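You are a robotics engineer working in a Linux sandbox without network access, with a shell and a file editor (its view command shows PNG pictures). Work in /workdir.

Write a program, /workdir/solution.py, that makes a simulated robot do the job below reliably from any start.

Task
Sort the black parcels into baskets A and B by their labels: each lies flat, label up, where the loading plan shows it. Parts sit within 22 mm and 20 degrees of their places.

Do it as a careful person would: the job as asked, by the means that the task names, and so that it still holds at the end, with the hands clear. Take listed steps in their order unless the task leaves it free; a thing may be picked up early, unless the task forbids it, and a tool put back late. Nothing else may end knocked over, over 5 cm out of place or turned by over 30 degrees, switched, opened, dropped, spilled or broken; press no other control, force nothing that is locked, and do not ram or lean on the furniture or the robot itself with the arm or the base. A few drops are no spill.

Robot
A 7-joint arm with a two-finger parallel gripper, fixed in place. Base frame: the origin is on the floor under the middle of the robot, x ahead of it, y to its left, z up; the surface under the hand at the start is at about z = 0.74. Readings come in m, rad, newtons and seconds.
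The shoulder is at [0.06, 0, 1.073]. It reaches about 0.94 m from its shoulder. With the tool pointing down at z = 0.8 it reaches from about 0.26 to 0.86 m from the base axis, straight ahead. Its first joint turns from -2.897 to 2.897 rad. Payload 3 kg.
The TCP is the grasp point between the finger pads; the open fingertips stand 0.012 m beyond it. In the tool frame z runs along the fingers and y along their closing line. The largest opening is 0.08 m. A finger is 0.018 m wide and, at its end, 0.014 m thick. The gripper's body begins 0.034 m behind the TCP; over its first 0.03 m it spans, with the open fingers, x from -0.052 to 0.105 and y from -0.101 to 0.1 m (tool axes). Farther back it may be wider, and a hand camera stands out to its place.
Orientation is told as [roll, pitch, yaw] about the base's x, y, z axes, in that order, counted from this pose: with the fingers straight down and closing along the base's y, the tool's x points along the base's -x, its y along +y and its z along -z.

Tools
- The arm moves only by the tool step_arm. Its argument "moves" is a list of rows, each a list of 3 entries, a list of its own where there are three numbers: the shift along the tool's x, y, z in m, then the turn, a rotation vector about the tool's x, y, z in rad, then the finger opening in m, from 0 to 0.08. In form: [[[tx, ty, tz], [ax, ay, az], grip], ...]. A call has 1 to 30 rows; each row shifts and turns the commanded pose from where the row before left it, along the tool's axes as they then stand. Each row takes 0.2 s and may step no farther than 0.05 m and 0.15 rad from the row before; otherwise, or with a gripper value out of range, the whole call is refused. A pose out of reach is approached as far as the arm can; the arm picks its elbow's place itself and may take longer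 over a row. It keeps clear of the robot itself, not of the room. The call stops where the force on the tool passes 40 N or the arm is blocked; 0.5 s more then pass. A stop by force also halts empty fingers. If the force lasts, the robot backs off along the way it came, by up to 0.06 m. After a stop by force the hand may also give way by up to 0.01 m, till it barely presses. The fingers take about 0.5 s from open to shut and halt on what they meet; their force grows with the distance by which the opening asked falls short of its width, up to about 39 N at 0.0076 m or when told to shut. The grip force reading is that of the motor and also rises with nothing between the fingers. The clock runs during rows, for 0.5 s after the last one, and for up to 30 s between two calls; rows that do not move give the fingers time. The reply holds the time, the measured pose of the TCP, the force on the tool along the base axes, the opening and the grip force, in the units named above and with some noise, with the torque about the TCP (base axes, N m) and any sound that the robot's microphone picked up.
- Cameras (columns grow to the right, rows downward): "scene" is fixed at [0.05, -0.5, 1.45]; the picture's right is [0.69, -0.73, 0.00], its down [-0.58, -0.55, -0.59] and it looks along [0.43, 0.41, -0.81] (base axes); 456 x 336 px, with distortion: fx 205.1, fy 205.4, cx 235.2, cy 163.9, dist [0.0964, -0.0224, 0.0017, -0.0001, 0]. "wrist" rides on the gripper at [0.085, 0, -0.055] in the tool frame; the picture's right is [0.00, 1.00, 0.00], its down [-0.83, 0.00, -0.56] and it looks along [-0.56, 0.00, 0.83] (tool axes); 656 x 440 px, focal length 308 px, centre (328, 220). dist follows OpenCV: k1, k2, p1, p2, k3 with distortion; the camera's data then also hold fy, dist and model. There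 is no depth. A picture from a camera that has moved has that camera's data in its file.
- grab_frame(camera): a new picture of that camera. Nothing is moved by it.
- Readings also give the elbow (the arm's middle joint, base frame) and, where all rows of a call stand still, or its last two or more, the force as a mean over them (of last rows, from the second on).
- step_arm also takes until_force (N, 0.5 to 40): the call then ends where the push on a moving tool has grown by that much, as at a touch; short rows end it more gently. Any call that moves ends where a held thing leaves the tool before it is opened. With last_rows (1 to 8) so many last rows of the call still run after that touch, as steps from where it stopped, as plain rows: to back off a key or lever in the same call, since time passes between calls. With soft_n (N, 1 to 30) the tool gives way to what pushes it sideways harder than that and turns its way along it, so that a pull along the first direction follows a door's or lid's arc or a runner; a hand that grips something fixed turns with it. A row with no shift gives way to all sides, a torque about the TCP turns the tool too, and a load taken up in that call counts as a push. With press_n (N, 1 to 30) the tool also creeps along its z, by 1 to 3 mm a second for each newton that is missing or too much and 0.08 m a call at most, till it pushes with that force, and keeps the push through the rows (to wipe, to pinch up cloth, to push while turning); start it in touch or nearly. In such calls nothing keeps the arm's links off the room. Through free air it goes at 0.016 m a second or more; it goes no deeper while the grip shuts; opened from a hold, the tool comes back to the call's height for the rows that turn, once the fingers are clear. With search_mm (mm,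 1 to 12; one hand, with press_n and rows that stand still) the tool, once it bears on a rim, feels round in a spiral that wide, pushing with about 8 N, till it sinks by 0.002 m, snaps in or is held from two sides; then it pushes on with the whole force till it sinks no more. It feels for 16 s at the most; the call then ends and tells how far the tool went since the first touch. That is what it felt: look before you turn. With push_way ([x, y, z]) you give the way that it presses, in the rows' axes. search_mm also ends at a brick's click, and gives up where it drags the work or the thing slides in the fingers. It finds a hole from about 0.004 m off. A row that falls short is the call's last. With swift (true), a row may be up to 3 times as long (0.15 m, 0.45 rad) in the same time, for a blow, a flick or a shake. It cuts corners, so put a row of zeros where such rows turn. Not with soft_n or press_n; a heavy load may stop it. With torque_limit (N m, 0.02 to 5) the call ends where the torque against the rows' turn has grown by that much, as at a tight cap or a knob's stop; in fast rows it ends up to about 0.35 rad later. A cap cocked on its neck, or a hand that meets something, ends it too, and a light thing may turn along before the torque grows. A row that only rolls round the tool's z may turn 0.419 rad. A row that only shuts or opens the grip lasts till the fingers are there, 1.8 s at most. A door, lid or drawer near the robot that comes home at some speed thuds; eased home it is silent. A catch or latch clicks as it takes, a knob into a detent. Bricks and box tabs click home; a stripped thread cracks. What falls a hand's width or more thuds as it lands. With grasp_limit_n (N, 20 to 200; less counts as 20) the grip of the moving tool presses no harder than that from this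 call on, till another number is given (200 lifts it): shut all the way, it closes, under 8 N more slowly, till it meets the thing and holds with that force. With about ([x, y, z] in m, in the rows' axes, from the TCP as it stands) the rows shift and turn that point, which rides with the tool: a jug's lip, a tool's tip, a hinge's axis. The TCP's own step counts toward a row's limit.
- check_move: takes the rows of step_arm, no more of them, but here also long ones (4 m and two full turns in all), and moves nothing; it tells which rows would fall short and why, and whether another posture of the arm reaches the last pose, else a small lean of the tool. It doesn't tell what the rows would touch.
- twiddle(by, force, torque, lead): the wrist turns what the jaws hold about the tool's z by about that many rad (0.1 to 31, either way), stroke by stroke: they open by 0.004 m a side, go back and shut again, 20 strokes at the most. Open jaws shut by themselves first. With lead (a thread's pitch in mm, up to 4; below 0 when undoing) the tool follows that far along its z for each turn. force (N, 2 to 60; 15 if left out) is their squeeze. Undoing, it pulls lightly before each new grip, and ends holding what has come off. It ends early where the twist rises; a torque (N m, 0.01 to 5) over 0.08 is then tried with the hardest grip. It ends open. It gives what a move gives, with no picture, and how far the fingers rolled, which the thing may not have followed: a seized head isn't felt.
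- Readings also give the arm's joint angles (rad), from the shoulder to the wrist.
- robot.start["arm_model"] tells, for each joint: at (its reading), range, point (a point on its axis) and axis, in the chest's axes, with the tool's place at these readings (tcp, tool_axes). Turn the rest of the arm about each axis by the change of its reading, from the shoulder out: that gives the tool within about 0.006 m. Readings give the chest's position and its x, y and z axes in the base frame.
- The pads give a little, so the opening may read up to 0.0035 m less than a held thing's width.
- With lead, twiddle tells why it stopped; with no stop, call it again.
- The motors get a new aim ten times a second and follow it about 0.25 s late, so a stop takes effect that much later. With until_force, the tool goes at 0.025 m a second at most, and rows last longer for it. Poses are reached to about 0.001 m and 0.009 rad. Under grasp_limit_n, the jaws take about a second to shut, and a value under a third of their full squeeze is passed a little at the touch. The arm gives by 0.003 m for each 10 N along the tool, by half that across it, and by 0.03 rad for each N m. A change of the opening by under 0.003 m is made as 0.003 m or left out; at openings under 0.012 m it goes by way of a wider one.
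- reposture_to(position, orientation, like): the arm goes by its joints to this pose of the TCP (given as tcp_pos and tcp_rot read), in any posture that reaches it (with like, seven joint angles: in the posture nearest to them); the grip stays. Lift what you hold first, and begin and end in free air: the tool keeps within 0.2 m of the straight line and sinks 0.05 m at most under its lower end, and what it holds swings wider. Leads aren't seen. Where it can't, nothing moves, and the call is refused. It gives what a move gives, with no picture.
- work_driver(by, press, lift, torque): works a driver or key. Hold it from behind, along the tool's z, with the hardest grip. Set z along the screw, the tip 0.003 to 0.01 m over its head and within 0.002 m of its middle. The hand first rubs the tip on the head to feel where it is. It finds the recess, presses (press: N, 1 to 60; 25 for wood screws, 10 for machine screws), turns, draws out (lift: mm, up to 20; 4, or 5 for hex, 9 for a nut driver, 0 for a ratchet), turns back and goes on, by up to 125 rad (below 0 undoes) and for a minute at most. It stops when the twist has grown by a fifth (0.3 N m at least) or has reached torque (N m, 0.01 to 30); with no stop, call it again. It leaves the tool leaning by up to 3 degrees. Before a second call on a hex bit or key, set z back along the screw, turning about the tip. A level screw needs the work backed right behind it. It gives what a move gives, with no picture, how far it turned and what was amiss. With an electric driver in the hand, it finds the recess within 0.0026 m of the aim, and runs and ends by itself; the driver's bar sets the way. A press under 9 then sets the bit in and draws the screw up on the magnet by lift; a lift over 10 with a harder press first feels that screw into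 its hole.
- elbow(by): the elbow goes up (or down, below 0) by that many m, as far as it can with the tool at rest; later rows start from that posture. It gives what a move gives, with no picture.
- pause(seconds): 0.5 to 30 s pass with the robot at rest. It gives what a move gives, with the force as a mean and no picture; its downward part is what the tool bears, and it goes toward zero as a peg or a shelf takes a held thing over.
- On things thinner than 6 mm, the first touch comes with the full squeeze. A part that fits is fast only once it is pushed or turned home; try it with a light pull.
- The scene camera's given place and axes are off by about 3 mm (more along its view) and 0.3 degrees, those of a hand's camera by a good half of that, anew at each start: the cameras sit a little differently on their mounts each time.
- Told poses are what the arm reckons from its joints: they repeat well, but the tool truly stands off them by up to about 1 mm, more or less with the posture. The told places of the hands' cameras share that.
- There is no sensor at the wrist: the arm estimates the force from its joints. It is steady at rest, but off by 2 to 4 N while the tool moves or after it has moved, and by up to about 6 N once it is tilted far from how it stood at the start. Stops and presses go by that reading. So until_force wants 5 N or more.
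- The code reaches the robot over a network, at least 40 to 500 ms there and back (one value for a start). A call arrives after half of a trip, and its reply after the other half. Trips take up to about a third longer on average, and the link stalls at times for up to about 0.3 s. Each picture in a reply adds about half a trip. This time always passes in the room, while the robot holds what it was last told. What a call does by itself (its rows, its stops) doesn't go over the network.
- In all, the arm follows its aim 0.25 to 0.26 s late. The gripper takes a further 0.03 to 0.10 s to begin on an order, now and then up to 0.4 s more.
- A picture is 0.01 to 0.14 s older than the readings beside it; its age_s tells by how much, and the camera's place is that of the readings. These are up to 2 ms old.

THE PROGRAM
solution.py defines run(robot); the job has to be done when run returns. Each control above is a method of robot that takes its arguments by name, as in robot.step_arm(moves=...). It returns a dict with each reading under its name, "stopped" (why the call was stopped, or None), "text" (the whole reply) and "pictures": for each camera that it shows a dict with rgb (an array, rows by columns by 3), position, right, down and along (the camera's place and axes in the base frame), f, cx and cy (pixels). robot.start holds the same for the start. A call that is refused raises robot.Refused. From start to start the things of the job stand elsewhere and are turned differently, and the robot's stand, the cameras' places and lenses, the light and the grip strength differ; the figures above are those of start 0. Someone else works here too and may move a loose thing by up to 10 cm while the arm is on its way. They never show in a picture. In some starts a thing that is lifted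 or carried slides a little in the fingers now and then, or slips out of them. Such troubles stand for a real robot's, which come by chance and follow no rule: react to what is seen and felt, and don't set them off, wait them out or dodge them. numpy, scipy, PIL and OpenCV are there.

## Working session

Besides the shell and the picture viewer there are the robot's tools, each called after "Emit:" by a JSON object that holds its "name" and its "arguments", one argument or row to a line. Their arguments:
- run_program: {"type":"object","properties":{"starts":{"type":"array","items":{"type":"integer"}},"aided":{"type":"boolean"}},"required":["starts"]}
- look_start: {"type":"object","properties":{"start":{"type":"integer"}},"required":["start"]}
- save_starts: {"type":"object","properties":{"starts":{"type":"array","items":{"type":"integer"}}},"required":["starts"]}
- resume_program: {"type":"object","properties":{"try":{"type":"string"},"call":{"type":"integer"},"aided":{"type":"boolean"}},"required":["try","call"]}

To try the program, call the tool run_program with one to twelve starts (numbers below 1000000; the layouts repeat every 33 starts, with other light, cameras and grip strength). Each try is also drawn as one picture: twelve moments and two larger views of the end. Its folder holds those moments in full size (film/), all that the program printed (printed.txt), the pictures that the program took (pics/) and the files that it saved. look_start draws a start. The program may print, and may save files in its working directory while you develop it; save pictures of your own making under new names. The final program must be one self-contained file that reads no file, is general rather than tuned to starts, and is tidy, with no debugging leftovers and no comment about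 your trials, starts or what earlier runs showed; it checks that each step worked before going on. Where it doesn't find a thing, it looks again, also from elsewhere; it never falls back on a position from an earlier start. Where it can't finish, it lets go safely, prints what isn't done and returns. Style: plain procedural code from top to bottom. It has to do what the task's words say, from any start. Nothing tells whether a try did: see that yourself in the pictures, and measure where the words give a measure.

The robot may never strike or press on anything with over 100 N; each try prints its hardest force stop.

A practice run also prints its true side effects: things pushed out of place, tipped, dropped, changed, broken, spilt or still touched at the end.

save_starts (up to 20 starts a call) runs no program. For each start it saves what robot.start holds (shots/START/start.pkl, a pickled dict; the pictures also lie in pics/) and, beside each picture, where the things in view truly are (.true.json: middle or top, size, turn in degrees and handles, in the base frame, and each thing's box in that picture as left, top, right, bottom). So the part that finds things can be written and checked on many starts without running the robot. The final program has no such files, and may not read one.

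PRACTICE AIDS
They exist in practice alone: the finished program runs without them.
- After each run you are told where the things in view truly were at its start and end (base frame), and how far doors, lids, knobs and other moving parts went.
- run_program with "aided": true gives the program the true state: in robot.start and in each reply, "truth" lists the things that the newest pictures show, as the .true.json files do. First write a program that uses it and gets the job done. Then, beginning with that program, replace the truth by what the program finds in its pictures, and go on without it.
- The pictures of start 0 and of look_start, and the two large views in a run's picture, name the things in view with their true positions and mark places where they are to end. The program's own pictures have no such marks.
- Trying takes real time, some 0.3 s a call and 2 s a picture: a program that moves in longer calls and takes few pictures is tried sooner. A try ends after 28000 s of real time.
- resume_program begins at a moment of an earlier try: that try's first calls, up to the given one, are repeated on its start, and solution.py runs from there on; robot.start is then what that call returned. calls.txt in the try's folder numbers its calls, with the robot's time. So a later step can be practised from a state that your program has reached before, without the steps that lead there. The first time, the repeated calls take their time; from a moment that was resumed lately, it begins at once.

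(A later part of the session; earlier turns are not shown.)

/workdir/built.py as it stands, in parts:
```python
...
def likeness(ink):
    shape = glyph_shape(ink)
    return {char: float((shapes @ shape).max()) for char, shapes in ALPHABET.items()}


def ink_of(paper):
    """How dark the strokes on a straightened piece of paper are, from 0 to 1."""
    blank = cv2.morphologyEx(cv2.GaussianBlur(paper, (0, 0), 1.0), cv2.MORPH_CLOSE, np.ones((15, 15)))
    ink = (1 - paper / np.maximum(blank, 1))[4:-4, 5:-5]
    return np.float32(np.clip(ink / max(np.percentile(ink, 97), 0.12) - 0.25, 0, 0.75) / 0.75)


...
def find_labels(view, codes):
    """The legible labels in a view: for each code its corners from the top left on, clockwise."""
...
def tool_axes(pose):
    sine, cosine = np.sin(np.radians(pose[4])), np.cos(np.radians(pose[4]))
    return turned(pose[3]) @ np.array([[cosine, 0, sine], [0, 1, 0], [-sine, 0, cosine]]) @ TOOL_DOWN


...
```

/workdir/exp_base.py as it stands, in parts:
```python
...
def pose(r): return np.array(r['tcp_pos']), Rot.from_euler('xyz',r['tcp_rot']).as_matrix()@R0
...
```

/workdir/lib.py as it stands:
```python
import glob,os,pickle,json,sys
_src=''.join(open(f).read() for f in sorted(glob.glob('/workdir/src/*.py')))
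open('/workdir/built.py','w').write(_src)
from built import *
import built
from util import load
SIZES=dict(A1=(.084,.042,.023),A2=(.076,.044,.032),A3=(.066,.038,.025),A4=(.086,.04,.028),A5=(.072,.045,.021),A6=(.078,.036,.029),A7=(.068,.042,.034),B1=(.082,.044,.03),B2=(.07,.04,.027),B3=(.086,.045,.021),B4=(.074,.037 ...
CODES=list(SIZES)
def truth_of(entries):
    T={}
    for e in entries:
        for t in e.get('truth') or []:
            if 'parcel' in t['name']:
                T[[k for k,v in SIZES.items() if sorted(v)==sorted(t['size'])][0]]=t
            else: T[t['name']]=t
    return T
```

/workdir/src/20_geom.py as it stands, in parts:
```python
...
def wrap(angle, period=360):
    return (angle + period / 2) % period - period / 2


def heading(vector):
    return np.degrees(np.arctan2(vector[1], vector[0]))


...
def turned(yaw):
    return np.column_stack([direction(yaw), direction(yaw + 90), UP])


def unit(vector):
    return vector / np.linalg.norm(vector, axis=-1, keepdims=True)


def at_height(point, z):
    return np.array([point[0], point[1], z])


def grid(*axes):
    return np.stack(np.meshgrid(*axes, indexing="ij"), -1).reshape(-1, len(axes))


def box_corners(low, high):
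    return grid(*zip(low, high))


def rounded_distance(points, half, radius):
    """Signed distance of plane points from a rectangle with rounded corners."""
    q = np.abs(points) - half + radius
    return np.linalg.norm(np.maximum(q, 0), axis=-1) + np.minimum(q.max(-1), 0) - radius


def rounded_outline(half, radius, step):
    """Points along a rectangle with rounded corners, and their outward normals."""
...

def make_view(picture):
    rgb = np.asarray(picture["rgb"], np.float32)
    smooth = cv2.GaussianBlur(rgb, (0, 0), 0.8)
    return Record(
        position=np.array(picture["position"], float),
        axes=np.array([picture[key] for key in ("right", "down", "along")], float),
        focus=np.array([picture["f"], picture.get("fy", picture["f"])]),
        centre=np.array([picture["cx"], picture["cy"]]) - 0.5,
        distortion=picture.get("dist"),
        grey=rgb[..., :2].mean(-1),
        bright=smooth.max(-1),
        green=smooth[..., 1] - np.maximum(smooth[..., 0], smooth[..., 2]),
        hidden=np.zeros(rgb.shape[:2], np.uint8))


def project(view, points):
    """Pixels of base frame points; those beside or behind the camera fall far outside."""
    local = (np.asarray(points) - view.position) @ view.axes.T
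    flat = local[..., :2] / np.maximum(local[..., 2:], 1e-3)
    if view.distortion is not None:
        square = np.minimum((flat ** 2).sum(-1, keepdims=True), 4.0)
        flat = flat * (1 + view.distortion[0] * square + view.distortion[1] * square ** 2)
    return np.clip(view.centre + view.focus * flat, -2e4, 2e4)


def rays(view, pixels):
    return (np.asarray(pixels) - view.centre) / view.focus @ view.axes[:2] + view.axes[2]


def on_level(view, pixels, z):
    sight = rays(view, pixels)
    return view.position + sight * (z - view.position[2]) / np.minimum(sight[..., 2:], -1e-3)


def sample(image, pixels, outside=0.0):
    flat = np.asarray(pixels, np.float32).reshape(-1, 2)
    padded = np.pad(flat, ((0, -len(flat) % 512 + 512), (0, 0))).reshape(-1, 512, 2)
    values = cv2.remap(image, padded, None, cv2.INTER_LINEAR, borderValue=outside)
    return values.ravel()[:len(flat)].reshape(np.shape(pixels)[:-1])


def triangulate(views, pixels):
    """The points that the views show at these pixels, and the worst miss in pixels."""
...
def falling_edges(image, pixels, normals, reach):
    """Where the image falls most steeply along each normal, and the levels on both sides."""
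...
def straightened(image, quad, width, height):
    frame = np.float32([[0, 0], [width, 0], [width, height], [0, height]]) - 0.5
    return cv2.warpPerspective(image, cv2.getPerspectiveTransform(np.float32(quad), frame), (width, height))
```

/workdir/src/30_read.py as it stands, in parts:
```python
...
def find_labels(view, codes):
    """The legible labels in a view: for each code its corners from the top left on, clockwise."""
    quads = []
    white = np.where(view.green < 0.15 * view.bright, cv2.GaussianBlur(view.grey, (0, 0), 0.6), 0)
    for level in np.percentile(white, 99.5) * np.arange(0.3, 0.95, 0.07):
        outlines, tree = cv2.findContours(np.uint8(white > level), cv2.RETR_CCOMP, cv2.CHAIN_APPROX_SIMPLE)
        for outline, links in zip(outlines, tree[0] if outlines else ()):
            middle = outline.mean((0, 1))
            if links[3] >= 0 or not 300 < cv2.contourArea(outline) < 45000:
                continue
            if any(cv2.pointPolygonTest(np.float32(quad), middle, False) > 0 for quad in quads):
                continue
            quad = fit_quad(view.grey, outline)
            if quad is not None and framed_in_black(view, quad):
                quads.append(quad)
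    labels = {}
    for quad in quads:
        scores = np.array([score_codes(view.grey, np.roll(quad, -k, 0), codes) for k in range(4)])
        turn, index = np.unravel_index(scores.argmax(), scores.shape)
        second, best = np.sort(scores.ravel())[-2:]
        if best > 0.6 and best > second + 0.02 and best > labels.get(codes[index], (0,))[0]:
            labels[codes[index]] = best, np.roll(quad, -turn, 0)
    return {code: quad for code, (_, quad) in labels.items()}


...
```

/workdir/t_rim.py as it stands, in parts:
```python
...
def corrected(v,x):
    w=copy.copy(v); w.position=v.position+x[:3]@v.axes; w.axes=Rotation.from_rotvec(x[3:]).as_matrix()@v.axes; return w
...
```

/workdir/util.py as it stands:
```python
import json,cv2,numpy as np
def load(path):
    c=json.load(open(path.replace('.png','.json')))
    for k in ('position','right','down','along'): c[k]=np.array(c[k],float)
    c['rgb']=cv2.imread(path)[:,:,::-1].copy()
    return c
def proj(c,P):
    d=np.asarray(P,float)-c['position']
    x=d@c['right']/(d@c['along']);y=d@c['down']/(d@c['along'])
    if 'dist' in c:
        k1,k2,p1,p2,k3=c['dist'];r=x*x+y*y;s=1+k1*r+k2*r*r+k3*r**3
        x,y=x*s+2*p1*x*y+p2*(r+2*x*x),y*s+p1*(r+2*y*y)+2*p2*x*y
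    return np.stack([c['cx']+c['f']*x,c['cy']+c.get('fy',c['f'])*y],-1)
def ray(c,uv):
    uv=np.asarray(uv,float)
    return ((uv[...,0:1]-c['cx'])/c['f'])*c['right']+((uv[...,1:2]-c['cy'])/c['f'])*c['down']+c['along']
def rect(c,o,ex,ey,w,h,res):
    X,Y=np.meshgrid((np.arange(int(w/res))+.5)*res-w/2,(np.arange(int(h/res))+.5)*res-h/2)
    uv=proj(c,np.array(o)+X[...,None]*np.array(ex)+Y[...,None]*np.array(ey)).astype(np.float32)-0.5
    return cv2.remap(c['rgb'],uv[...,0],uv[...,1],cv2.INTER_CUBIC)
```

View /workdir/v/a.png

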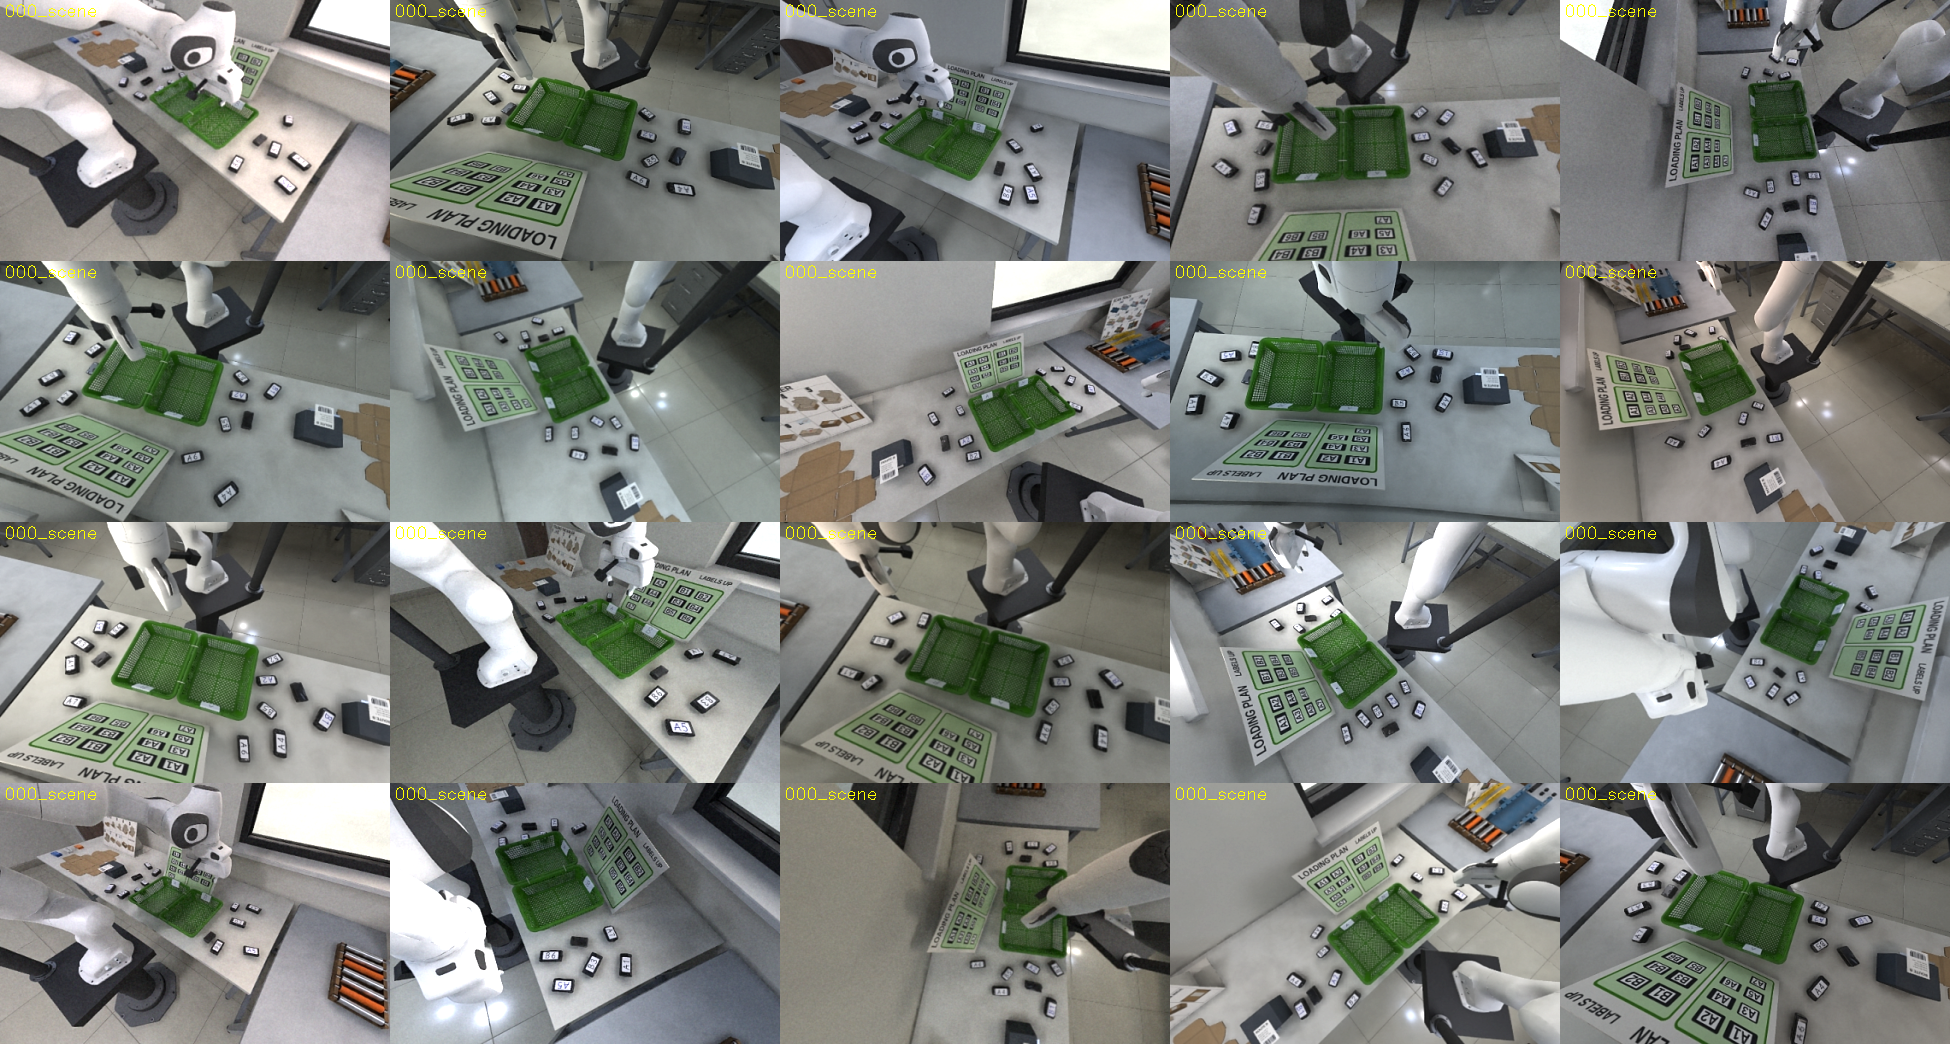

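View /workdir/runs/009_start10/film.png

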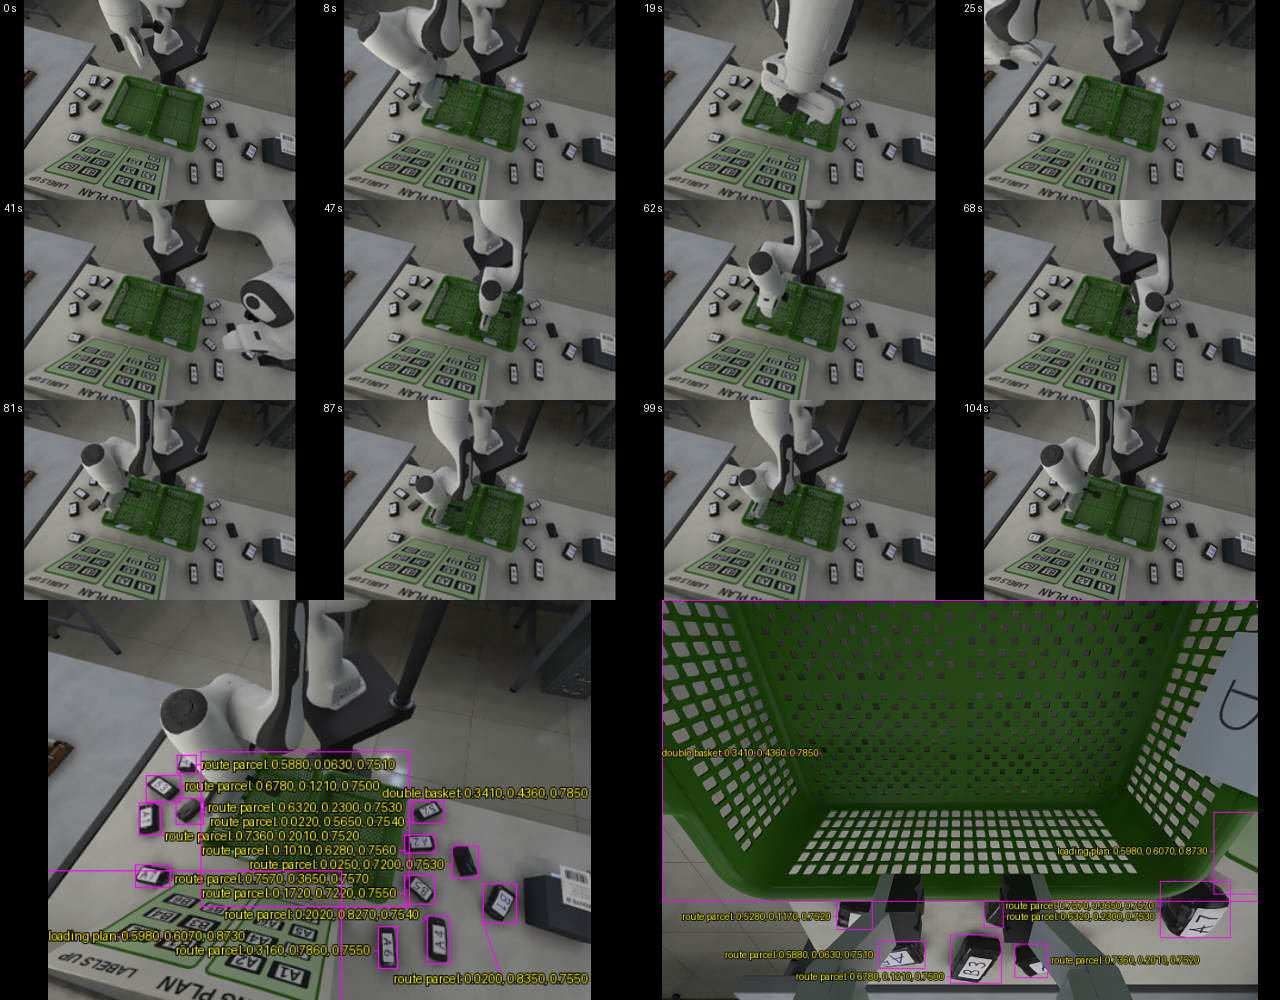

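```bash
cd /workdir && cat > src/10_head.py <<'E'
"""Sorts the black parcels into baskets A and B as the loading plan shows them.

The robot finds the baskets, reads the plan and surveys the table with its hand
camera. It then loads one parcel after the other, end rows first. The hand is too
wide to reach the ends of a basket, so a parcel for an end row is set down in the
middle and pushed home. A parcel that cannot be gripped is dragged clear, and one
whose label is not up is turned over in quarter turns.

Lengths are in metres and angles in degrees.
"""
from itertools import permutations, product
from types import SimpleNamespace as Record

import cv2
import numpy as np
from scipy.optimize import least_squares
from scipy.spatial.transform import Rotation

TABLE = 0.74
UP = np.array([0.0, 0.0, 1.0])

# The two baskets stand side by side. In their frame u runs across both of them to
# the right, v away from the robot and the origin lies on the table between them.
BASKET_PITCH = 0.245
BASKET_FLOOR = TABLE + 0.003
BASKET_TOP = TABLE + 0.089
RIM_EDGE = TABLE + 0.078
RIM_HALF = np.array([0.119, 0.153])
MOUTH_HALF = np.array([0.109, 0.136])
FLOOR_HALF = np.array([0.097, 0.126])
BASKET_CORNER = 0.03

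CAMERA_ON_TOOL = np.array([0.085, 0.0, -0.055])
TOOL_DOWN = np.diag([-1.0, 1.0, -1.0])
FINGER_TIP = 0.012
FINGER_THICK = 0.0145
FINGER_TAPER = 0.12
WIDEST = 0.08
GRIP_FORCE = 22

USUAL_HEIGHT = 0.027


class Mishap(Exception):
    """A step did not go as planned."""

E
python3 - <<'E'
import re
p='/workdir/src/20_geom.py'
s=open(p).read()
s=s.replace('''def rounded_distance(points, half, radius):
    """Signed distance of plane points from a rectangle with rounded corners."""
    q = np.abs(points) - half + radius
    return np.linalg.norm(np.maximum(q, 0), axis=-1) + np.minimum(q.max(-1), 0) - radius


''','''def box_surface(half, step):
    axes = [np.linspace(-h, h, int(2 * h / step) + 2) for h in half]
    points = grid(*axes)
    return points[(np.abs(points) > np.asarray(half) - 1e-9).any(1)]


''')
s=s.replace("return vector / np.linalg.norm(vector, axis=-1, keepdims=True)","return vector / np.maximum(np.linalg.norm(vector, axis=-1, keepdims=True), 1e-12)")
s=s.replace('''def at_height(point, z):
    return np.array([point[0], point[1], z])
''','''def at_height(points, z):
    points = np.asarray(points)[..., :2]
    return np.concatenate([points, np.full_like(points[..., :1], z, float)], -1)


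def level_distance(first, second):
    return np.linalg.norm((first - second)[..., :2], axis=-1)
''')
s=s.replace('''def rays(view, pixels):''','''def corrected(view, fix):
    """The view as taken by a camera that is shifted and turned a little on its mount."""
    axes = Rotation.from_rotvec(fix[3:]).as_matrix() @ view.axes
    return Record(**{**vars(view), "position": view.position + fix[:3] @ view.axes, "axes": axes})


def silhouette(view, points):
    """The part of the picture that the convex hull of the points fills."""
    mask = np.zeros(view.grey.shape, np.uint8)
    points = points[(points - view.position) @ view.axes[2] > 0.01]
    if len(points) > 2:
        cv2.fillConvexPoly(mask, cv2.convexHull(np.int32(np.rint(project(view, points)))), 1)
    return mask


def outlines_of(mask, speck):
    """Outlines of a mask's parts without specks and threads, the largest first."""
    mask = cv2.morphologyEx(np.uint8(mask), cv2.MORPH_OPEN, np.ones((speck, speck)))
    outlines = cv2.findContours(mask, cv2.RETR_EXTERNAL, cv2.CHAIN_APPROX_NONE)[0]
    return sorted((outline[:, 0] for outline in outlines), key=cv2.contourArea, reverse=True)


def rays(view, pixels):''')
open(p,'w').write(s)
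E
cat > src/50_baskets.py <<'E'

# ---------------------------------------------------------------- the baskets

def from_basket(job, points):
    """Base frame points for points given as u, v and height."""
    return np.asarray(points) @ turned(job.basket[2]).T + at_height(job.basket, 0)


def to_basket(job, points):
    return (np.asarray(points) - at_height(job.basket, 0)) @ turned(job.basket[2])


def basket_ring(job, side, half, z, step=0.006):
    outline = rounded_outline(half, BASKET_CORNER, step)[0] + [side * BASKET_PITCH / 2, 0]
    return from_basket(job, at_height(outline, z))


def in_basket(job, point):
    return bool((np.abs(to_basket(job, point)[:2]) < RIM_HALF + [BASKET_PITCH / 2, 0]).all())


def ground_at(job, point):
    return BASKET_FLOOR if in_basket(job, point) else TABLE


def basket_green(view):
    return np.uint8(view.green > 0.27 * (view.bright + 8))


def draw_rim():
    """Points and outward normals of the rims' outer edge, less the handles and where the baskets meet."""
    points, normals = rounded_outline(RIM_HALF, BASKET_CORNER, 0.005)
    keep = (normals[:, 0] > -0.5) & (np.abs(points[:, 0]) > 0.058)
    points, normals = points[keep] + [BASKET_PITCH / 2, 0], normals[keep]
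    return at_height(np.vstack([points, -points]), RIM_EDGE), at_height(np.vstack([normals, -normals]), 0)


RIM, RIM_NORMALS = draw_rim()


def rim_pixels(view, basket, points):
    return project(view, points @ turned(basket[2]).T + at_height(basket, 0))


def rim_edges(view, basket, reach):
    """The rim points found near where they should show, with their pixels and normals, and how many should."""
    pixels = rim_pixels(view, basket, RIM)
    normals = unit(rim_pixels(view, basket, RIM + 0.001 * np.cross(UP, RIM_NORMALS)) - pixels)[:, ::-1] * [-1, 1]
    camera = (view.position - at_height(basket, 0)) @ turned(basket[2])
    shown = ((RIM - camera) * RIM_NORMALS).sum(1) > 0
    for offset in (-6, 0, 6):
        shown &= sample(view.blocked, pixels + offset * normals, 1) == 0
    shift, inside, outside = falling_edges(view.green, pixels, normals, reach)
    found = shown & (inside > 0.2 * sample(view.bright, pixels - 3 * normals) + 4) & (outside < 0.6 * inside)
    return RIM[found], (pixels + shift[:, None] * normals)[found], normals[found], shown.sum()


def fit_rim(views, basket, reaches, calibrate=False):
    """Fits the baskets' x, y and yaw to the views. Also gives the camera's fix and the share of rim that agrees."""
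    def fix_of(guess):
        return guess[3:] if calibrate else np.zeros(6)

    def misses(guess):
        return [((rim_pixels(corrected(view, fix_of(guess)), guess, points) - pixels) * normals).sum(1)
                for view, (points, pixels, normals, _) in zip(views, edges)]

    start = np.r_[basket, np.zeros(6 * calibrate)]
    spread = np.array([0.02, 0.02, 5, *[0.0015] * 3, *[0.003] * 3])[:len(start)]
    guess = start
    for reach in reaches:
        edges = [rim_edges(corrected(view, fix_of(guess)), guess, reach) for view in views]
        guess = least_squares(lambda x: np.concatenate([*misses(x), 2 * (x - start) / spread]), guess,
                              x_scale=spread, loss="soft_l1", f_scale=reach / 3).x
    agreeing = np.sum(np.abs(np.concatenate(misses(guess))) < 2.0)
    return guess[:3], fix_of(guess), agreeing / max(sum(shown for *_, shown in edges), 20)


def outline_baskets(view):
    """The baskets' rough x, y and yaw from the green in a view, and whether all of them was seen."""
    green = cv2.morphologyEx(basket_green(view), cv2.MORPH_CLOSE, np.ones((3, 3)))
    outlines = [outline for outline in outlines_of(green, 5) if cv2.contourArea(outline) > 3000]
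    if not outlines:
        return None, False
    points = on_level(view, np.vstack(outlines), RIM_EDGE)
    middle, size, yaw = cv2.minAreaRect(np.float32(points[:, :2]))
    right = heading(middle) - 90
    basket = np.r_[middle, right + wrap(yaw + 90 * (size[1] > size[0]) - right, 180)]
    return basket, bool(np.abs(np.sort(size) / 2 - [RIM_HALF[1], RIM_HALF[0] + BASKET_PITCH / 2]).max() < 0.015)


def tag_score(job, view, side):
    """How much more the tag on a basket's far wall looks like an A than like a B."""
    corners = [[-0.08, MOUTH_HALF[1], BASKET_TOP], [0.08, MOUTH_HALF[1], BASKET_TOP],
               [0.08, FLOOR_HALF[1], BASKET_FLOOR], [-0.08, FLOOR_HALF[1], BASKET_FLOOR]]
    quad = project(view, from_basket(job, np.array(corners) + [side * BASKET_PITCH / 2, 0, 0]))
    tags = outlines_of(straightened(basket_green(view) | view.blocked, quad, 200, 108) == 0, 11)
    if not tags:
        return 0.0
    x, y, width, height = cv2.boundingRect(tags[0])
    paper = straightened(view.grey, quad, 200, 108)[y:y + height, x:x + width]
    scores = likeness(ink_of(paper[2:-2, width // 6:-width // 6]))
    return scores["A"] - scores["B"]

E
cat > t_b.py <<'E'
from lib import *
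import time
def finger_mask(view,pose,g):
    A=tool_axes(pose); m=0
    for s in (-1,1):
        P=np.vstack([box_corners([-.012,g/2-.002,-.012],[.012,g/2+.018,.014]),box_corners([-.016,g/2-.002,-.035],[.016,g/2+.034,-.028])])*[1,s,1]
        m=m|silhouette(view,pose[:3]+P@A.T)
    return m
for f in ['009_start10','009_start15','009_start18','009_start6']:
    D=pickle.load(open(f'runs/{f}/data.pkl','rb'))['log']; T=truth_of(D)
    b=[t for t in D[0]['truth'] if t['name']=='double basket'][0]; b0=np.r_[b['centre'][:2],b['yaw']]
    V=[]
    for e in D:
        v=make_view(e['cam']); v.blocked=finger_mask(v,e['pose'],e['opening']); v.tag=e['tag']; V.append(v)
    B,whole=outline_baskets(V[0]); print(f,'rough',((B-b0)*[1e3,1e3,1]).round(1),whole)
    B,_,sh=fit_rim(V[:1],B,(15,6,3)); print('  one',((B-b0)*[1e3,1e3,1]).round(1),sh)
    t=time.time()
    B,fix,sh=fit_rim(V[:4],B,(6,3,3),True); print('  cal',((B-b0)*[1e3,1e3,1]).round(1),(fix*1e3).round(1),sh,time.time()-t)
    job=Record(basket=B)
    for v in V[:4]: print('   tags',[round(tag_score(job,v,s),2) for s in (-1,1)])
    for v in V:
        if v.tag in('hover','basket'):
            C,_,sh=fit_rim([corrected(v,fix)],B,(10,4)); print('   ',v.tag,((C-B)*[1e3,1e3,1]).round(1),round(sh,2),rim_edges(v,B,4)[3])
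    obs={}
    for v in V:
        if v.tag=='side':
            v.hidden=v.blocked
            for c,q in find_labels(v,CODES).items():
                if np.linalg.norm(on_level(v,q,.77).mean(0)[:2]-T[c]['centre'][:2])<.03: obs.setdefault(c,[]).append((v,q))
    for x in (fix*0,fix):
        E=[]
        for c,o in sorted(obs.items()):
            if len(o)>1:
                P,m=triangulate([corrected(v,x) for v,_ in o],[q for _,q in o]); E.append(np.r_[(P.mean(0)-np.r_[T[c]['centre'][:2],TABLE+SIZES[c][2]])*1e3,m])
        print('   labels',len(E),np.mean(E,0).round(1),np.std(E,0).round(1),np.abs(E).max(0).round(1))
E
python3 t_b.py
```

```text
009_start10 rough [-3.7  3.5 -0. ] True
  one [-2.1  4.6  0.2] 0.9378531073446328
  cal [-0.6  1.1  0.1] [ 0.   0.2 -2.8 -1.6  5.6 -0.2] 1.0 0.046366214752197266
   tags [-0.08, 0.01]
   tags [0.32, 0.1]
   tags [-0.54, 0.05]
   tags [0.28, -0.54]
    basket [ 0.   0.1 -0. ] 1.0 178
    basket [0.1 0.  0. ] 1.0 181
    basket [-0.1 -0.   0. ] 1.0 76
    basket [ 0.1 -0.2  0. ] 1.0 76
    hover [ 1.7 -2.5 -0.1] 1.0 20
    hover [-2.7  3.   0. ] 1.0 20
    hover [0.2 0.  0. ] 1.0 49
    hover [-0.2 -0.4  0. ] 0.76 49
   labels 10 [-1.5  2.4 -3.2  1.1] [1.3 1.2 2.1 1.2] [4.4 4.3 6.4 4.3]
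   labels 10 [-0.7  0.3 -1.1  0.7] [0.7 0.9 1.  1. ] [1.7 1.8 2.7 3.6]
009_start15 rough [-0.8 -2.4 -0.4] True
  one [ 0.3 -2.6 -0.5] 0.5329341317365269
  cal [0.4 0.7 0.1] [ 3.2 -0.6  4.7 -0.5 -0.9  0.1] 0.9495967741935484 0.05161237716674805
   tags [0.08, -0.0]
   tags [0.14, -0.2]
   tags [-0.54, -0.31]
   tags [0.5, -0.54]
    basket [0.2 0.2 0. ] 1.0 167
    basket [-0.1 -0.2 -0. ] 1.0 181
    basket [-0.4  0.   0.1] 0.82 77
    basket [-0.3  0.  -0.1] 0.88 77
    hover [-1.1 -3.6 -0.4] 0.45 20
    hover [-0.7  3.2  0.1] 0.5 20
    hover [ 0.3  1.2 -0. ] 0.9 49
    hover [-0.9 -0.7  0.1] 0.81 48
   labels 10 [ 0.5 -3.8 -1.   1. ] [3.2 2.9 9.8 0.8] [ 7.   8.8 13.6  3.2]
   labels 10 [ 0.4  0.7 -0.6  0.6] [0.4 0.4 1.2 0.8] [0.9 1.2 2.7 2.8]
009_start18 rough [-3.6 -2.1  0. ] True
  one [-2.3 -1.  -0.1] 1.0
  cal [-1.1 -0.5 -0. ] [-0.7 -0.6  0.4  3.4  0.3  0.9] 1.0 0.04235649108886719
   tags [-0.11, 0.07]
   tags [0.25, -0.08]
   tags [-0.54, 0.13]
   tags [0.24, -0.54]
    basket [ 0.1 -0.1 -0.1] 1.0 173
    basket [-0.1  0.1  0. ] 1.0 184
    basket [-0.  -0.1  0.1] 1.0 76
    basket [-0.1 -0.  -0. ] 1.0 77
    hover [ 2.6 -2.9  0. ] 0.55 20
    hover [-2.9  2.2  0.3] 0.6 20
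    hover [-0.2  0.4 -0.1] 1.0 48
    hover [ 0.2 -0.8  0.1] 0.92 50
   labels 8 [-1.1  0.  -3.8  1.5] [1.  0.6 1.5 1.8] [3.4 1.2 6.5 5.1]
   labels 8 [-0.5 -0.6 -2.   1.4] [0.3 0.5 1.5 1.9] [1.2 1.1 5.  5.4]
009_start6 rough [-3.7 -0.3 -0. ] True
  one [-2.7 -0.2 -0. ] 1.0
  cal [-1.7  0.8 -0. ] [-0.2  0.   1.8  1.4  1.   0.5] 1.0 0.03852677345275879
   tags [0.41, -0.11]
   tags [0.28, -0.24]
   tags [-0.54, -0.31]
   tags [0.75, -0.54]
    basket [-0.  -0.4 -0.1] 1.0 166
    basket [-0.1  0.1  0.1] 1.0 183
    basket [ 0.2 -0.1  0. ] 1.0 76
    basket [-0.1  0.2 -0. ] 0.99 76
    hover [ 1.8 -2.5 -0.3] 0.7 20
    hover [-2.   2.4 -0. ] 0.5 20
    hover [-0.1  0.6 -0. ] 1.0 49
    hover [ 0.6 -0.  -0. ] 1.0 50
   labels 9 [-1.8 -0.3 -1.8  1.4] [1.3 0.8 2.8 1. ] [4.8 2.  6.3 3.3]
   labels 9 [-1.5 -0.1 -0.5  1.3] [1.6 0.7 3.3 1. ] [5.3 1.2 6.5 3.2]
```

```bash
cd /workdir && cat > t_col.py <<'E'
from lib import *
for s in range(20):
    c=load(glob.glob(f'shots/{s}/pics/*wrist.png')[0]); v=make_view(c)
    r=(v.green/(v.bright+8))[:295]; h=np.histogram(r,np.arange(-.15,.6,.03))[0]
    print('%2d'%s,' '.join('%3d'%(x//200) for x in h),'| bright',np.percentile(v.bright[:295],[2,25,50,75,99]).round())
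print('  ',' '.join('%3d'%(x*100) for x in np.arange(-.15,.57,.03)))
for f in ['009_start10','009_start15','009_start18','009_start6','008_start0','008_start3','008_start9']:
    for e in pickle.load(open(f'runs/{f}/data.pkl','rb'))['log']:
        if e['tag']=='plan':
            v=make_view(e['cam']); r=(v.green/(v.bright+8))[:295]; h=np.histogram(r,np.arange(-.15,.6,.03))[0]
            print('  ',' '.join('%3d'%(x//200) for x in h),f)
E
python3 t_col.py
```

```text
 0   0   7 234 106  52  14  11  10  11  13  14  18  30  38  46  56  75  94  67  38  18   7   0   0 | bright [ 33.  67.  80. 137. 209.]
 1   0   0  14 256  81  24  14  13  68  22  14  14  16  23  27  40  61  82  78  50  36  21   2   0 | bright [ 39.  65.  79. 129. 208.]
 2   1  19  18  46 146  28  12  11  12  14  33  20  23  32  38  45  56  75  81  85  71  48  33   9 | bright [ 28.  52.  61.  88. 141.]
 3   0   1  10  42  57 216  59  11  11  50  46  13  16  20  27  39  65  89  65  40  28  24  18   6 | bright [ 28.  45.  60.  96. 139.]
 4   0   8  40 110 361  57   5   4  24  19   8   9  11  15  22  38  57  56  34  24  23  20   7   1 | bright [ 24.  44.  74.  99. 143.]
 5   0   0   1  31 100 207  14  10  11  76  14  12  13  15  20  31  48  86 111  61  40  33  19   1 | bright [ 25.  65.  82. 123. 170.]
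 6   0   0   8 316  29 311 210  20   1   1   7   2   2   2   2   2   3   6  12  12   4   1   0   0 | bright [ 31.  95. 113. 126. 152.]
 7   0   1  58 129 594  33   2   1   1   2   2   3   3   4   8  16  36  40  15   4   2   3   0   0 | bright [ 40.  88. 117. 139. 166.]
 8   0   3  28  19 403 112   6   5   6  31  13   8  11  14  18  24  38  56  65  42  28  18   7   0 | bright [ 31.  56.  88. 107. 146.]
 9   0   0   5 240 564  22   1   0   1   1   2   3   5   6   8  13  22  20  11  10   7   1   0   0 | bright [ 29.  67.  90. 126. 156.]
10   0   0   3 215 229  26  12  14  80  17  10  11  12  17  25  38  53  70  53  30  21  15   5   0 | bright [ 32.  62.  92. 117. 160.]
11   0   0   2  26  11 164  42  15  13  13  31  16  17  19  26  40  53  75 100 126  71  53  36   6 | bright [ 36.  70.  85. 108. 177.]
12   0   0   0   3 406 314   8   2   4  23   4   4   5   5   7  10  21  61  50  12   8   5   2   1 | bright [ 25.  58.  97. 113. 150.]
13   0   0   8 142 382 254   4   2   2   4  15   3   4   4   5   7   9  21  43  28   9   6   3   0 | bright [ 37.  86. 126. 158. 207.]
14   3  58 129 224 175 350   4   0   0   0   0   1   2   1   1   1   2   4   3   0   0   0   0   0 | bright [ 13.  47.  81.  98. 135.]
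15   0   2  48  83 298  41   4   4   8  45  33  19  22  25  31  41  53  63  55  37  21  17   5   0 | bright [ 27.  54.  75. 117. 160.]
16   0   1   7  25 366 340  46   1   1   2   3   5   8  10  13  18  22  24  22  12   9   8   1   0 | bright [ 29.  59.  79. 116. 153.]
17   0   0   0  22  65 117  34  14  37 112  21  17  19  21  25  34  51  91 107  70  51  40   9   0 | bright [ 28.  55.  67. 107. 156.]
18   0   0   7 111 484 117   5   3   3  38   4   4   4   5   6   8  14  30  69  22  10   6   3   2 | bright [ 30.  66. 109. 129. 170.]
19   0   0   5 196 176  19  13  13 102  42  10  11  13  20  29  41  59  78  52  31  22  19   5   0 | bright [ 22.  54.  76. 110. 157.]
   -15 -12  -9  -6  -3   0   3   6   9  12  15  17  21  24  27  29  32  36  39  41  44  48  50  53
     0   0   5 274 333  18  10  19 213  13   6   4   3   4   4   6   8  11   9   5   7   5   0   0 009_start10
     0   0   2 234 433  19   9  16 149  12   6   5   5   5   5   6   7  10   8   8   8   7   2   0 009_start10
     0   2  24  48 456 114  14   7  21 169  36   5   4   4   5   6   8   9   5   4   4   9   1   0 009_start15
     0   5  54  65 375  97  10   8  25 182  45   6   5   5   6   7  10  15  10   6   8  10   2   0 009_start15
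     0   0   9  18 276 327  12   7  22 215   8   5   5   5   5   5   7   6   7   5   4   7   4   0 009_start18
     0   0   0  20 254 417  12   8  16 148   9   6   8   7   5   4   3   3   9   6   6   8   5   2 009_start18
     0   1  18  19 168 359  95  13   6  13 173  28   4   4   4   3   6   7   8   8   4   4   8   2 009_start6
     0   0   9  38 132 432  92   9   7  12 115  27   6   5   6   5   6   5   7  11   6   8  11   5 009_start6
     0   0  90 293 215  18  12  48 120  13   8   8   8   8  10  11  11  11  15  19  23  14   2   0 008_start0
     0   1  99 309 155  17  13  47 125  12   8   8  12  14  13  13  16  18  17  21  27  12   0   0 008_start0
     0   0   3  36  46 448  97  13  11  91  57   9   7   9   9  13  13  12  12  13  14  21  17   5 008_start3
     0   0   3  45  67 385  83  13  12  90  72   9   8   9  12  13  16  18  17  17  20  24  18   4 008_start3
     0   0   7  50 438 114  12  10 115  49  10   6   7   8   8  12  13  16  12  13  16  28  10   1 008_start9
     0   0   6  54 410  80  12  12 137  58   9   7   6  10  12  11  16  23  17  19  26  31   2   0 008_start9
```

```bash
cd /workdir && python3 - <<'E'
p='/workdir/src/20_geom.py'
s=open(p).read()
old=s[s.index('def make_view(picture):'):s.index('def project(view, points):')]
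new='''def make_view(picture):
    """A picture with its camera. Blocked marks what the hand covers, hidden where no parcel can show."""
    rgb = np.asarray(picture["rgb"], np.float32)
    smooth = cv2.GaussianBlur(rgb, (0, 0), 0.8)
    bright = smooth.max(-1) + 8
    hue = (smooth[..., 1] - np.maximum(smooth[..., 0], smooth[..., 2])) / bright
    hue -= np.median(np.append(hue[hue < 0.08], 0))
    return Record(
        position=np.array(picture["position"], float),
        axes=np.array([picture[key] for key in ("right", "down", "along")], float),
        focus=np.array([picture["f"], picture.get("fy", picture["f"])]),
        centre=np.array([picture["cx"], picture["cy"]]) - 0.5,
        distortion=picture.get("dist"),
        grey=rgb[..., :2].mean(-1), bright=bright, hue=hue, green=hue * bright,
        blocked=np.zeros(hue.shape, np.uint8), hidden=np.zeros(hue.shape, np.uint8))


'''
s=s.replace(old,new)
open(p,'w').write(s)
p='/workdir/src/50_baskets.py'
s=open(p).read()
s=s.replace("np.uint8(view.green > 0.27 * (view.bright + 8))","np.uint8(view.hue > 0.26)").replace("(inside > 0.2 * sample(view.bright, pixels - 3 * normals) + 4)","(inside > 0.22 * sample(view.bright, pixels - 3 * normals))")
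open(p,'w').write(s)
p='/workdir/src/30_read.py'
s=open(p).read()
s=s.replace("view.green < 0.15 * view.bright","view.hue < 0.1").replace("best > 0.6 and","best > 0.66 and")
open(p,'w').write(s)
E
cat > src/55_plan.py <<'E'

# ---------------------------------------------------------------- the plan

def plan_panels(view):
    """Outlines of the two pale green panels that stand for the baskets."""
    pale = (view.hue > 0.07) & (view.hue < 0.21) & (view.bright > np.median(view.bright) * 0.6)
    return [outline for outline in outlines_of(pale, 3) if cv2.contourArea(outline) > 4000][:2]


def plan_labels(view):
    view.hidden = np.ones_like(view.hidden)
    for outline in plan_panels(view):
        cv2.fillConvexPoly(view.hidden, cv2.convexHull(outline), 0)
    view.hidden |= view.blocked
    return find_labels(view, ["".join(code) for code in product("AB", "123456789")])


def label_axes(corners):
    """A label's reading direction, its upward direction and its normal as columns, and its size."""
    along = (corners[1] + corners[2] - corners[0] - corners[3]) / 2
    across = (corners[0] + corners[1] - corners[2] - corners[3]) / 2
    normal = unit(np.cross(along, across))
    axes = np.column_stack([unit(along), np.cross(normal, unit(along)), normal])
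    return axes, np.linalg.norm([along, across], axis=1)


def on_board(view, pixels, origin, axes):
    """Where the pixels lie in the plane through origin, along the first two axes."""
    sight = rays(view, pixels)
    return ((view.position + sight * ((origin - view.position) @ axes[:, 2] / (sight @ axes[:, 2]))[:, None]
             - origin) @ axes)[:, :2]


def extent(points):
    low, high = points.min(0), points.max(0)
    return (low + high) / 2, high - low


def read_board(views):
    """The places that the plan shows, by code, and the board's corners. None unless it was read whole."""
    labels = [plan_labels(view) for view in views]
    cells = [triangulate(views, [labels[0][code], labels[1][code]]) for code in labels[0] if code in labels[1]]
    cells = np.array([corners for corners, miss in cells if miss < 3])
    if len(cells) < 5:
        return None
    origin = cells.mean((0, 1))
    normal = np.linalg.svd(cells.reshape(-1, 3) - origin)[2][2]
    normal *= np.sign(normal[2])
    right = unit(np.cross(UP, normal))
    axes = np.column_stack([right, np.cross(normal, right), normal])
    for view, found in zip(views, labels):
        panels = plan_panels(view)
        spans = [extent(on_board(view, outline, origin, axes)) for outline in panels]
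        if len(spans) < 2 or np.abs(spans[0][1] - spans[1][1]).max() > 0.008:
            continue
        scale = BASKET_PITCH / abs(spans[0][0][0] - spans[1][0][0])
        inside = cv2.drawContours(np.zeros_like(view.hidden), panels, -1, 1, cv2.FILLED) > 0
        pale = np.median(view.bright[inside & (view.hue > 0.07)])
        filled = cv2.fillPoly(np.uint8(inside & (view.bright < 0.6 * pale)), np.int32(list(found.values())), 1)
        drawn = [outline for outline in outlines_of(filled, 3) if cv2.contourArea(outline) > 300]
        places = {}
        for outline, (code, quad) in product(drawn, found.items()):
            if cv2.pointPolygonTest(outline, quad.mean(0), False) > 0:
                middle, size = extent(on_board(view, outline, origin, axes))
                panel = min((centre for centre, _ in spans), key=lambda centre: abs(centre[0] - middle[0]))
                text = on_board(view, quad, origin, axes)
                places[code] = Record(side=np.sign(2 * panel[0] - spans[0][0][0] - spans[1][0][0]),
                                      spot=(middle - panel) * scale,
                                      yaw=180 * round(heading(text[1] - text[0]) / 180),
                                      size=np.r_[size * scale, USUAL_HEIGHT], label=None, sightings=[], parallax=0)
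        if len(places) == len(drawn) == len(found):
            middle, size = extent(on_board(view, np.vstack(panels), origin, axes))
            bottom = (TABLE - origin[2]) / axes[2, 1]
            low, high = middle - size / 2 - 0.02, middle + size / 2 + [0.02, 0.06]
            return places, origin + box_corners([low[0], bottom], high) @ axes[:, :2].T
    return None

E
cat > t_p.py <<'E'
from lib import *
import time
def finger_mask(view,pose,g):
    A=tool_axes(pose); m=0
    for s in (-1,1):
        P=np.vstack([box_corners([-.012,g/2-.002,-.012],[.012,g/2+.018,.014]),box_corners([-.016,g/2-.002,-.035],[.016,g/2+.034,-.028])])*[1,s,1]
        m=m|silhouette(view,pose[:3]+P@A.T)
    return m
def load_run(f):
    D=pickle.load(open(f'runs/{f}/data.pkl','rb'))['log']; T=truth_of(D)
    V=[]
    for e in D:
        v=make_view(e['cam']); v.blocked=finger_mask(v,e['pose'],e['opening']); v.tag=e['tag']; V.append(v)
    B,whole=outline_baskets(V[0]); B,_,sh=fit_rim(V[:1],B,(15,6,3)); B,fix,sh=fit_rim(V[:4],B,(6,3,3),True)
    return Record(basket=B),[corrected(v,fix) for v in V],T
RUNS=['009_start10','009_start15','009_start18','009_start6']
if __name__=='__main__':
  for f in RUNS:
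    job,V,T=load_run(f)
    r=read_board([v for v in V if v.tag=='plan'])
    if r is None: print(f,'None');continue
    for c,p in sorted(r[0].items()): print(c,p.side,(p.spot*1e3).round(1),p.yaw,((p.size[:2]-SIZES[c][:2])*1e3).round(1),end=' | ')
    t=T['loading plan']; print('\n',((r[1]-t['centre'])@turned(t['yaw'])).round(3),t['size'])
E
python3 t_p.py
```

```text
A1 -1.0 [-47.4  96.8] 0 [1.  0.3] | A2 -1.0 [47.4 96.7] 0 [0.6 0.7] | A3 -1.0 [-47.5  32.1] 0 [ 0.5 -0.3] | A4 -1.0 [47.4 32. ] 0 [0.8 0.4] | A5 -1.0 [-47.5 -32.3] 0 [0.7 0.7] | A6 -1.0 [ 47.3 -32.5] 0 [0.9 0.2] | A7 -1.0 [-47.7 -96.8] 0 [0.6 0.5] | B1 1.0 [-47.3  96.9] 0 [0.3 0.7] | B2 1.0 [47.5 96.8] 0 [0.7 0.2] | B3 1.0 [-47.4  32.4] 0 [0.9 0.6] | B4 1.0 [47.4 31.9] 0 [0.4 0.2] | B5 1.0 [-47.6 -32.3] 0 [0.5 0.3] | B6 1.0 [ 47.3 -32.3] 0 [0.6 0.2] | 
 [[-0.208 -0.099 -0.133]
 [-0.208  0.057  0.138]
 [ 0.207 -0.099 -0.133]
 [ 0.207  0.057  0.138]] [0.42, 0.193, 0.265]
A1 -1.0 [-47.8  96.4] 0 [-1.  -1.7] | A2 -1.0 [47.4 96.6] 0 [-0.2 -0.5] | A3 -1.0 [-47.   31.8] 0 [-2.8 -2.5] | A4 -1.0 [47.7 32.3] 0 [-0.1 -0.6] | A5 -1.0 [-47.2 -32.5] 0 [-1.9 -1.5] | A6 -1.0 [ 47.6 -32.2] 0 [-0.9 -1.4] | A7 -1.0 [-47.1 -97.7] 0 [-2.2 -1.5] | B1 1.0 [-47.5  96.4] 0 [-0.  -0.1] | B2 1.0 [47.5 96.7] 0 [0.5 0.1] | B3 1.0 [-47.2  32. ] 0 [ 0.1 -0. ] | B4 1.0 [47.6 32. ] 0 [0.4 0.2] | B5 1.0 [-47.1 -32.6] 0 [-0.  -0.3] | B6 1.0 [ 47.7 -32.2] 0 [0.5 0.1] | 
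 [[-0.208 -0.097 -0.133]
 [-0.207  0.06   0.139]
 [ 0.207 -0.099 -0.133]
 [ 0.207  0.058  0.139]] [0.42, 0.193, 0.265]
A1 -1.0 [-47.6  97. ] 0 [ 0.4 -0.6] | A2 -1.0 [47.3 97.1] 0 [-0.2 -0.5] | A3 -1.0 [-47.7  32.1] 0 [-0.6 -2.6] | A4 -1.0 [47.4 32.6] 0 [-0.2 -0.9] | A5 -1.0 [-47.5 -32.2] 0 [-0.5 -0.8] | A7 -1.0 [-47.2 -97. ] 0 [-1.  -1.2] | B1 1.0 [-47.2  96.6] 0 [-0.2 -0.4] | B2 1.0 [47.4 96.6] 0 [ 0.  -0.7] | B3 1.0 [-47.3  32.2] 0 [ 0.  -0.3] | B4 1.0 [47.4 32.3] 0 [-0.3 -1. ] | B5 1.0 [-47.2 -32.5] 0 [-0.2 -0.7] | B6 1.0 [ 47.4 -32.1] 0 [-0.2 -0.5] | 
 [[-0.208 -0.097 -0.133]
 [-0.206  0.06   0.138]
 [ 0.206 -0.102 -0.133]
 [ 0.208  0.055  0.138]] [0.42, 0.193, 0.265]
A1 -1.0 [-47.5  97.3] 0 [ 0.  -0.5] | A2 -1.0 [47.  96.6] 0 [-0.1 -0.3] | A3 -1.0 [-48.   32.5] 0 [-0.6 -2.1] | A4 -1.0 [46.9 32.2] 0 [-0.1 -1. ] | A5 -1.0 [-48.1 -31.9] 0 [-1.1 -1.2] | A6 -1.0 [ 46.5 -32.6] 0 [-0.3 -1.7] | A7 -1.0 [-48.1 -97.1] 0 [-0.5 -1.1] | B1 1.0 [-47.2  97.2] 0 [0.5 0.7] | B2 1.0 [47.9 96.8] 0 [1.1 0.4] | B3 1.0 [-47.4  32.5] 0 [0.9 0.6] | B4 1.0 [47.4 31.7] 0 [0.7 0.1] | B5 1.0 [-47.8 -32.1] 0 [0.5 0.4] | B6 1.0 [ 47.1 -32.5] 0 [0.7 0.3] | 
 [[-0.207 -0.101 -0.133]
 [-0.208  0.055  0.138]
 [ 0.207 -0.097 -0.133]
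 [ 0.206  0.06   0.138]] [0.42, 0.193, 0.265]
```

```bash
cd /workdir && python3 - <<'E'
from t_p import *
ims=[]
for f in ('009_start18','009_start15'):
    job,V,T=load_run(f)
    row=[]
    for v in V:
        if v.tag=='plan':
            L=plan_labels(v); im=cv2.cvtColor(np.uint8(np.clip(v.grey*1.3,0,255)),8)
            for o in plan_panels(v): cv2.polylines(im,[o],True,(0,0,255))
            for c,q in L.items(): cv2.polylines(im,[np.int32(q)],True,(0,255,0))
            row.append(im)
    ims.append(np.hstack(row))
cv2.imwrite('v/a.png',np.vstack(ims))
E
```

```text
(no output)
```

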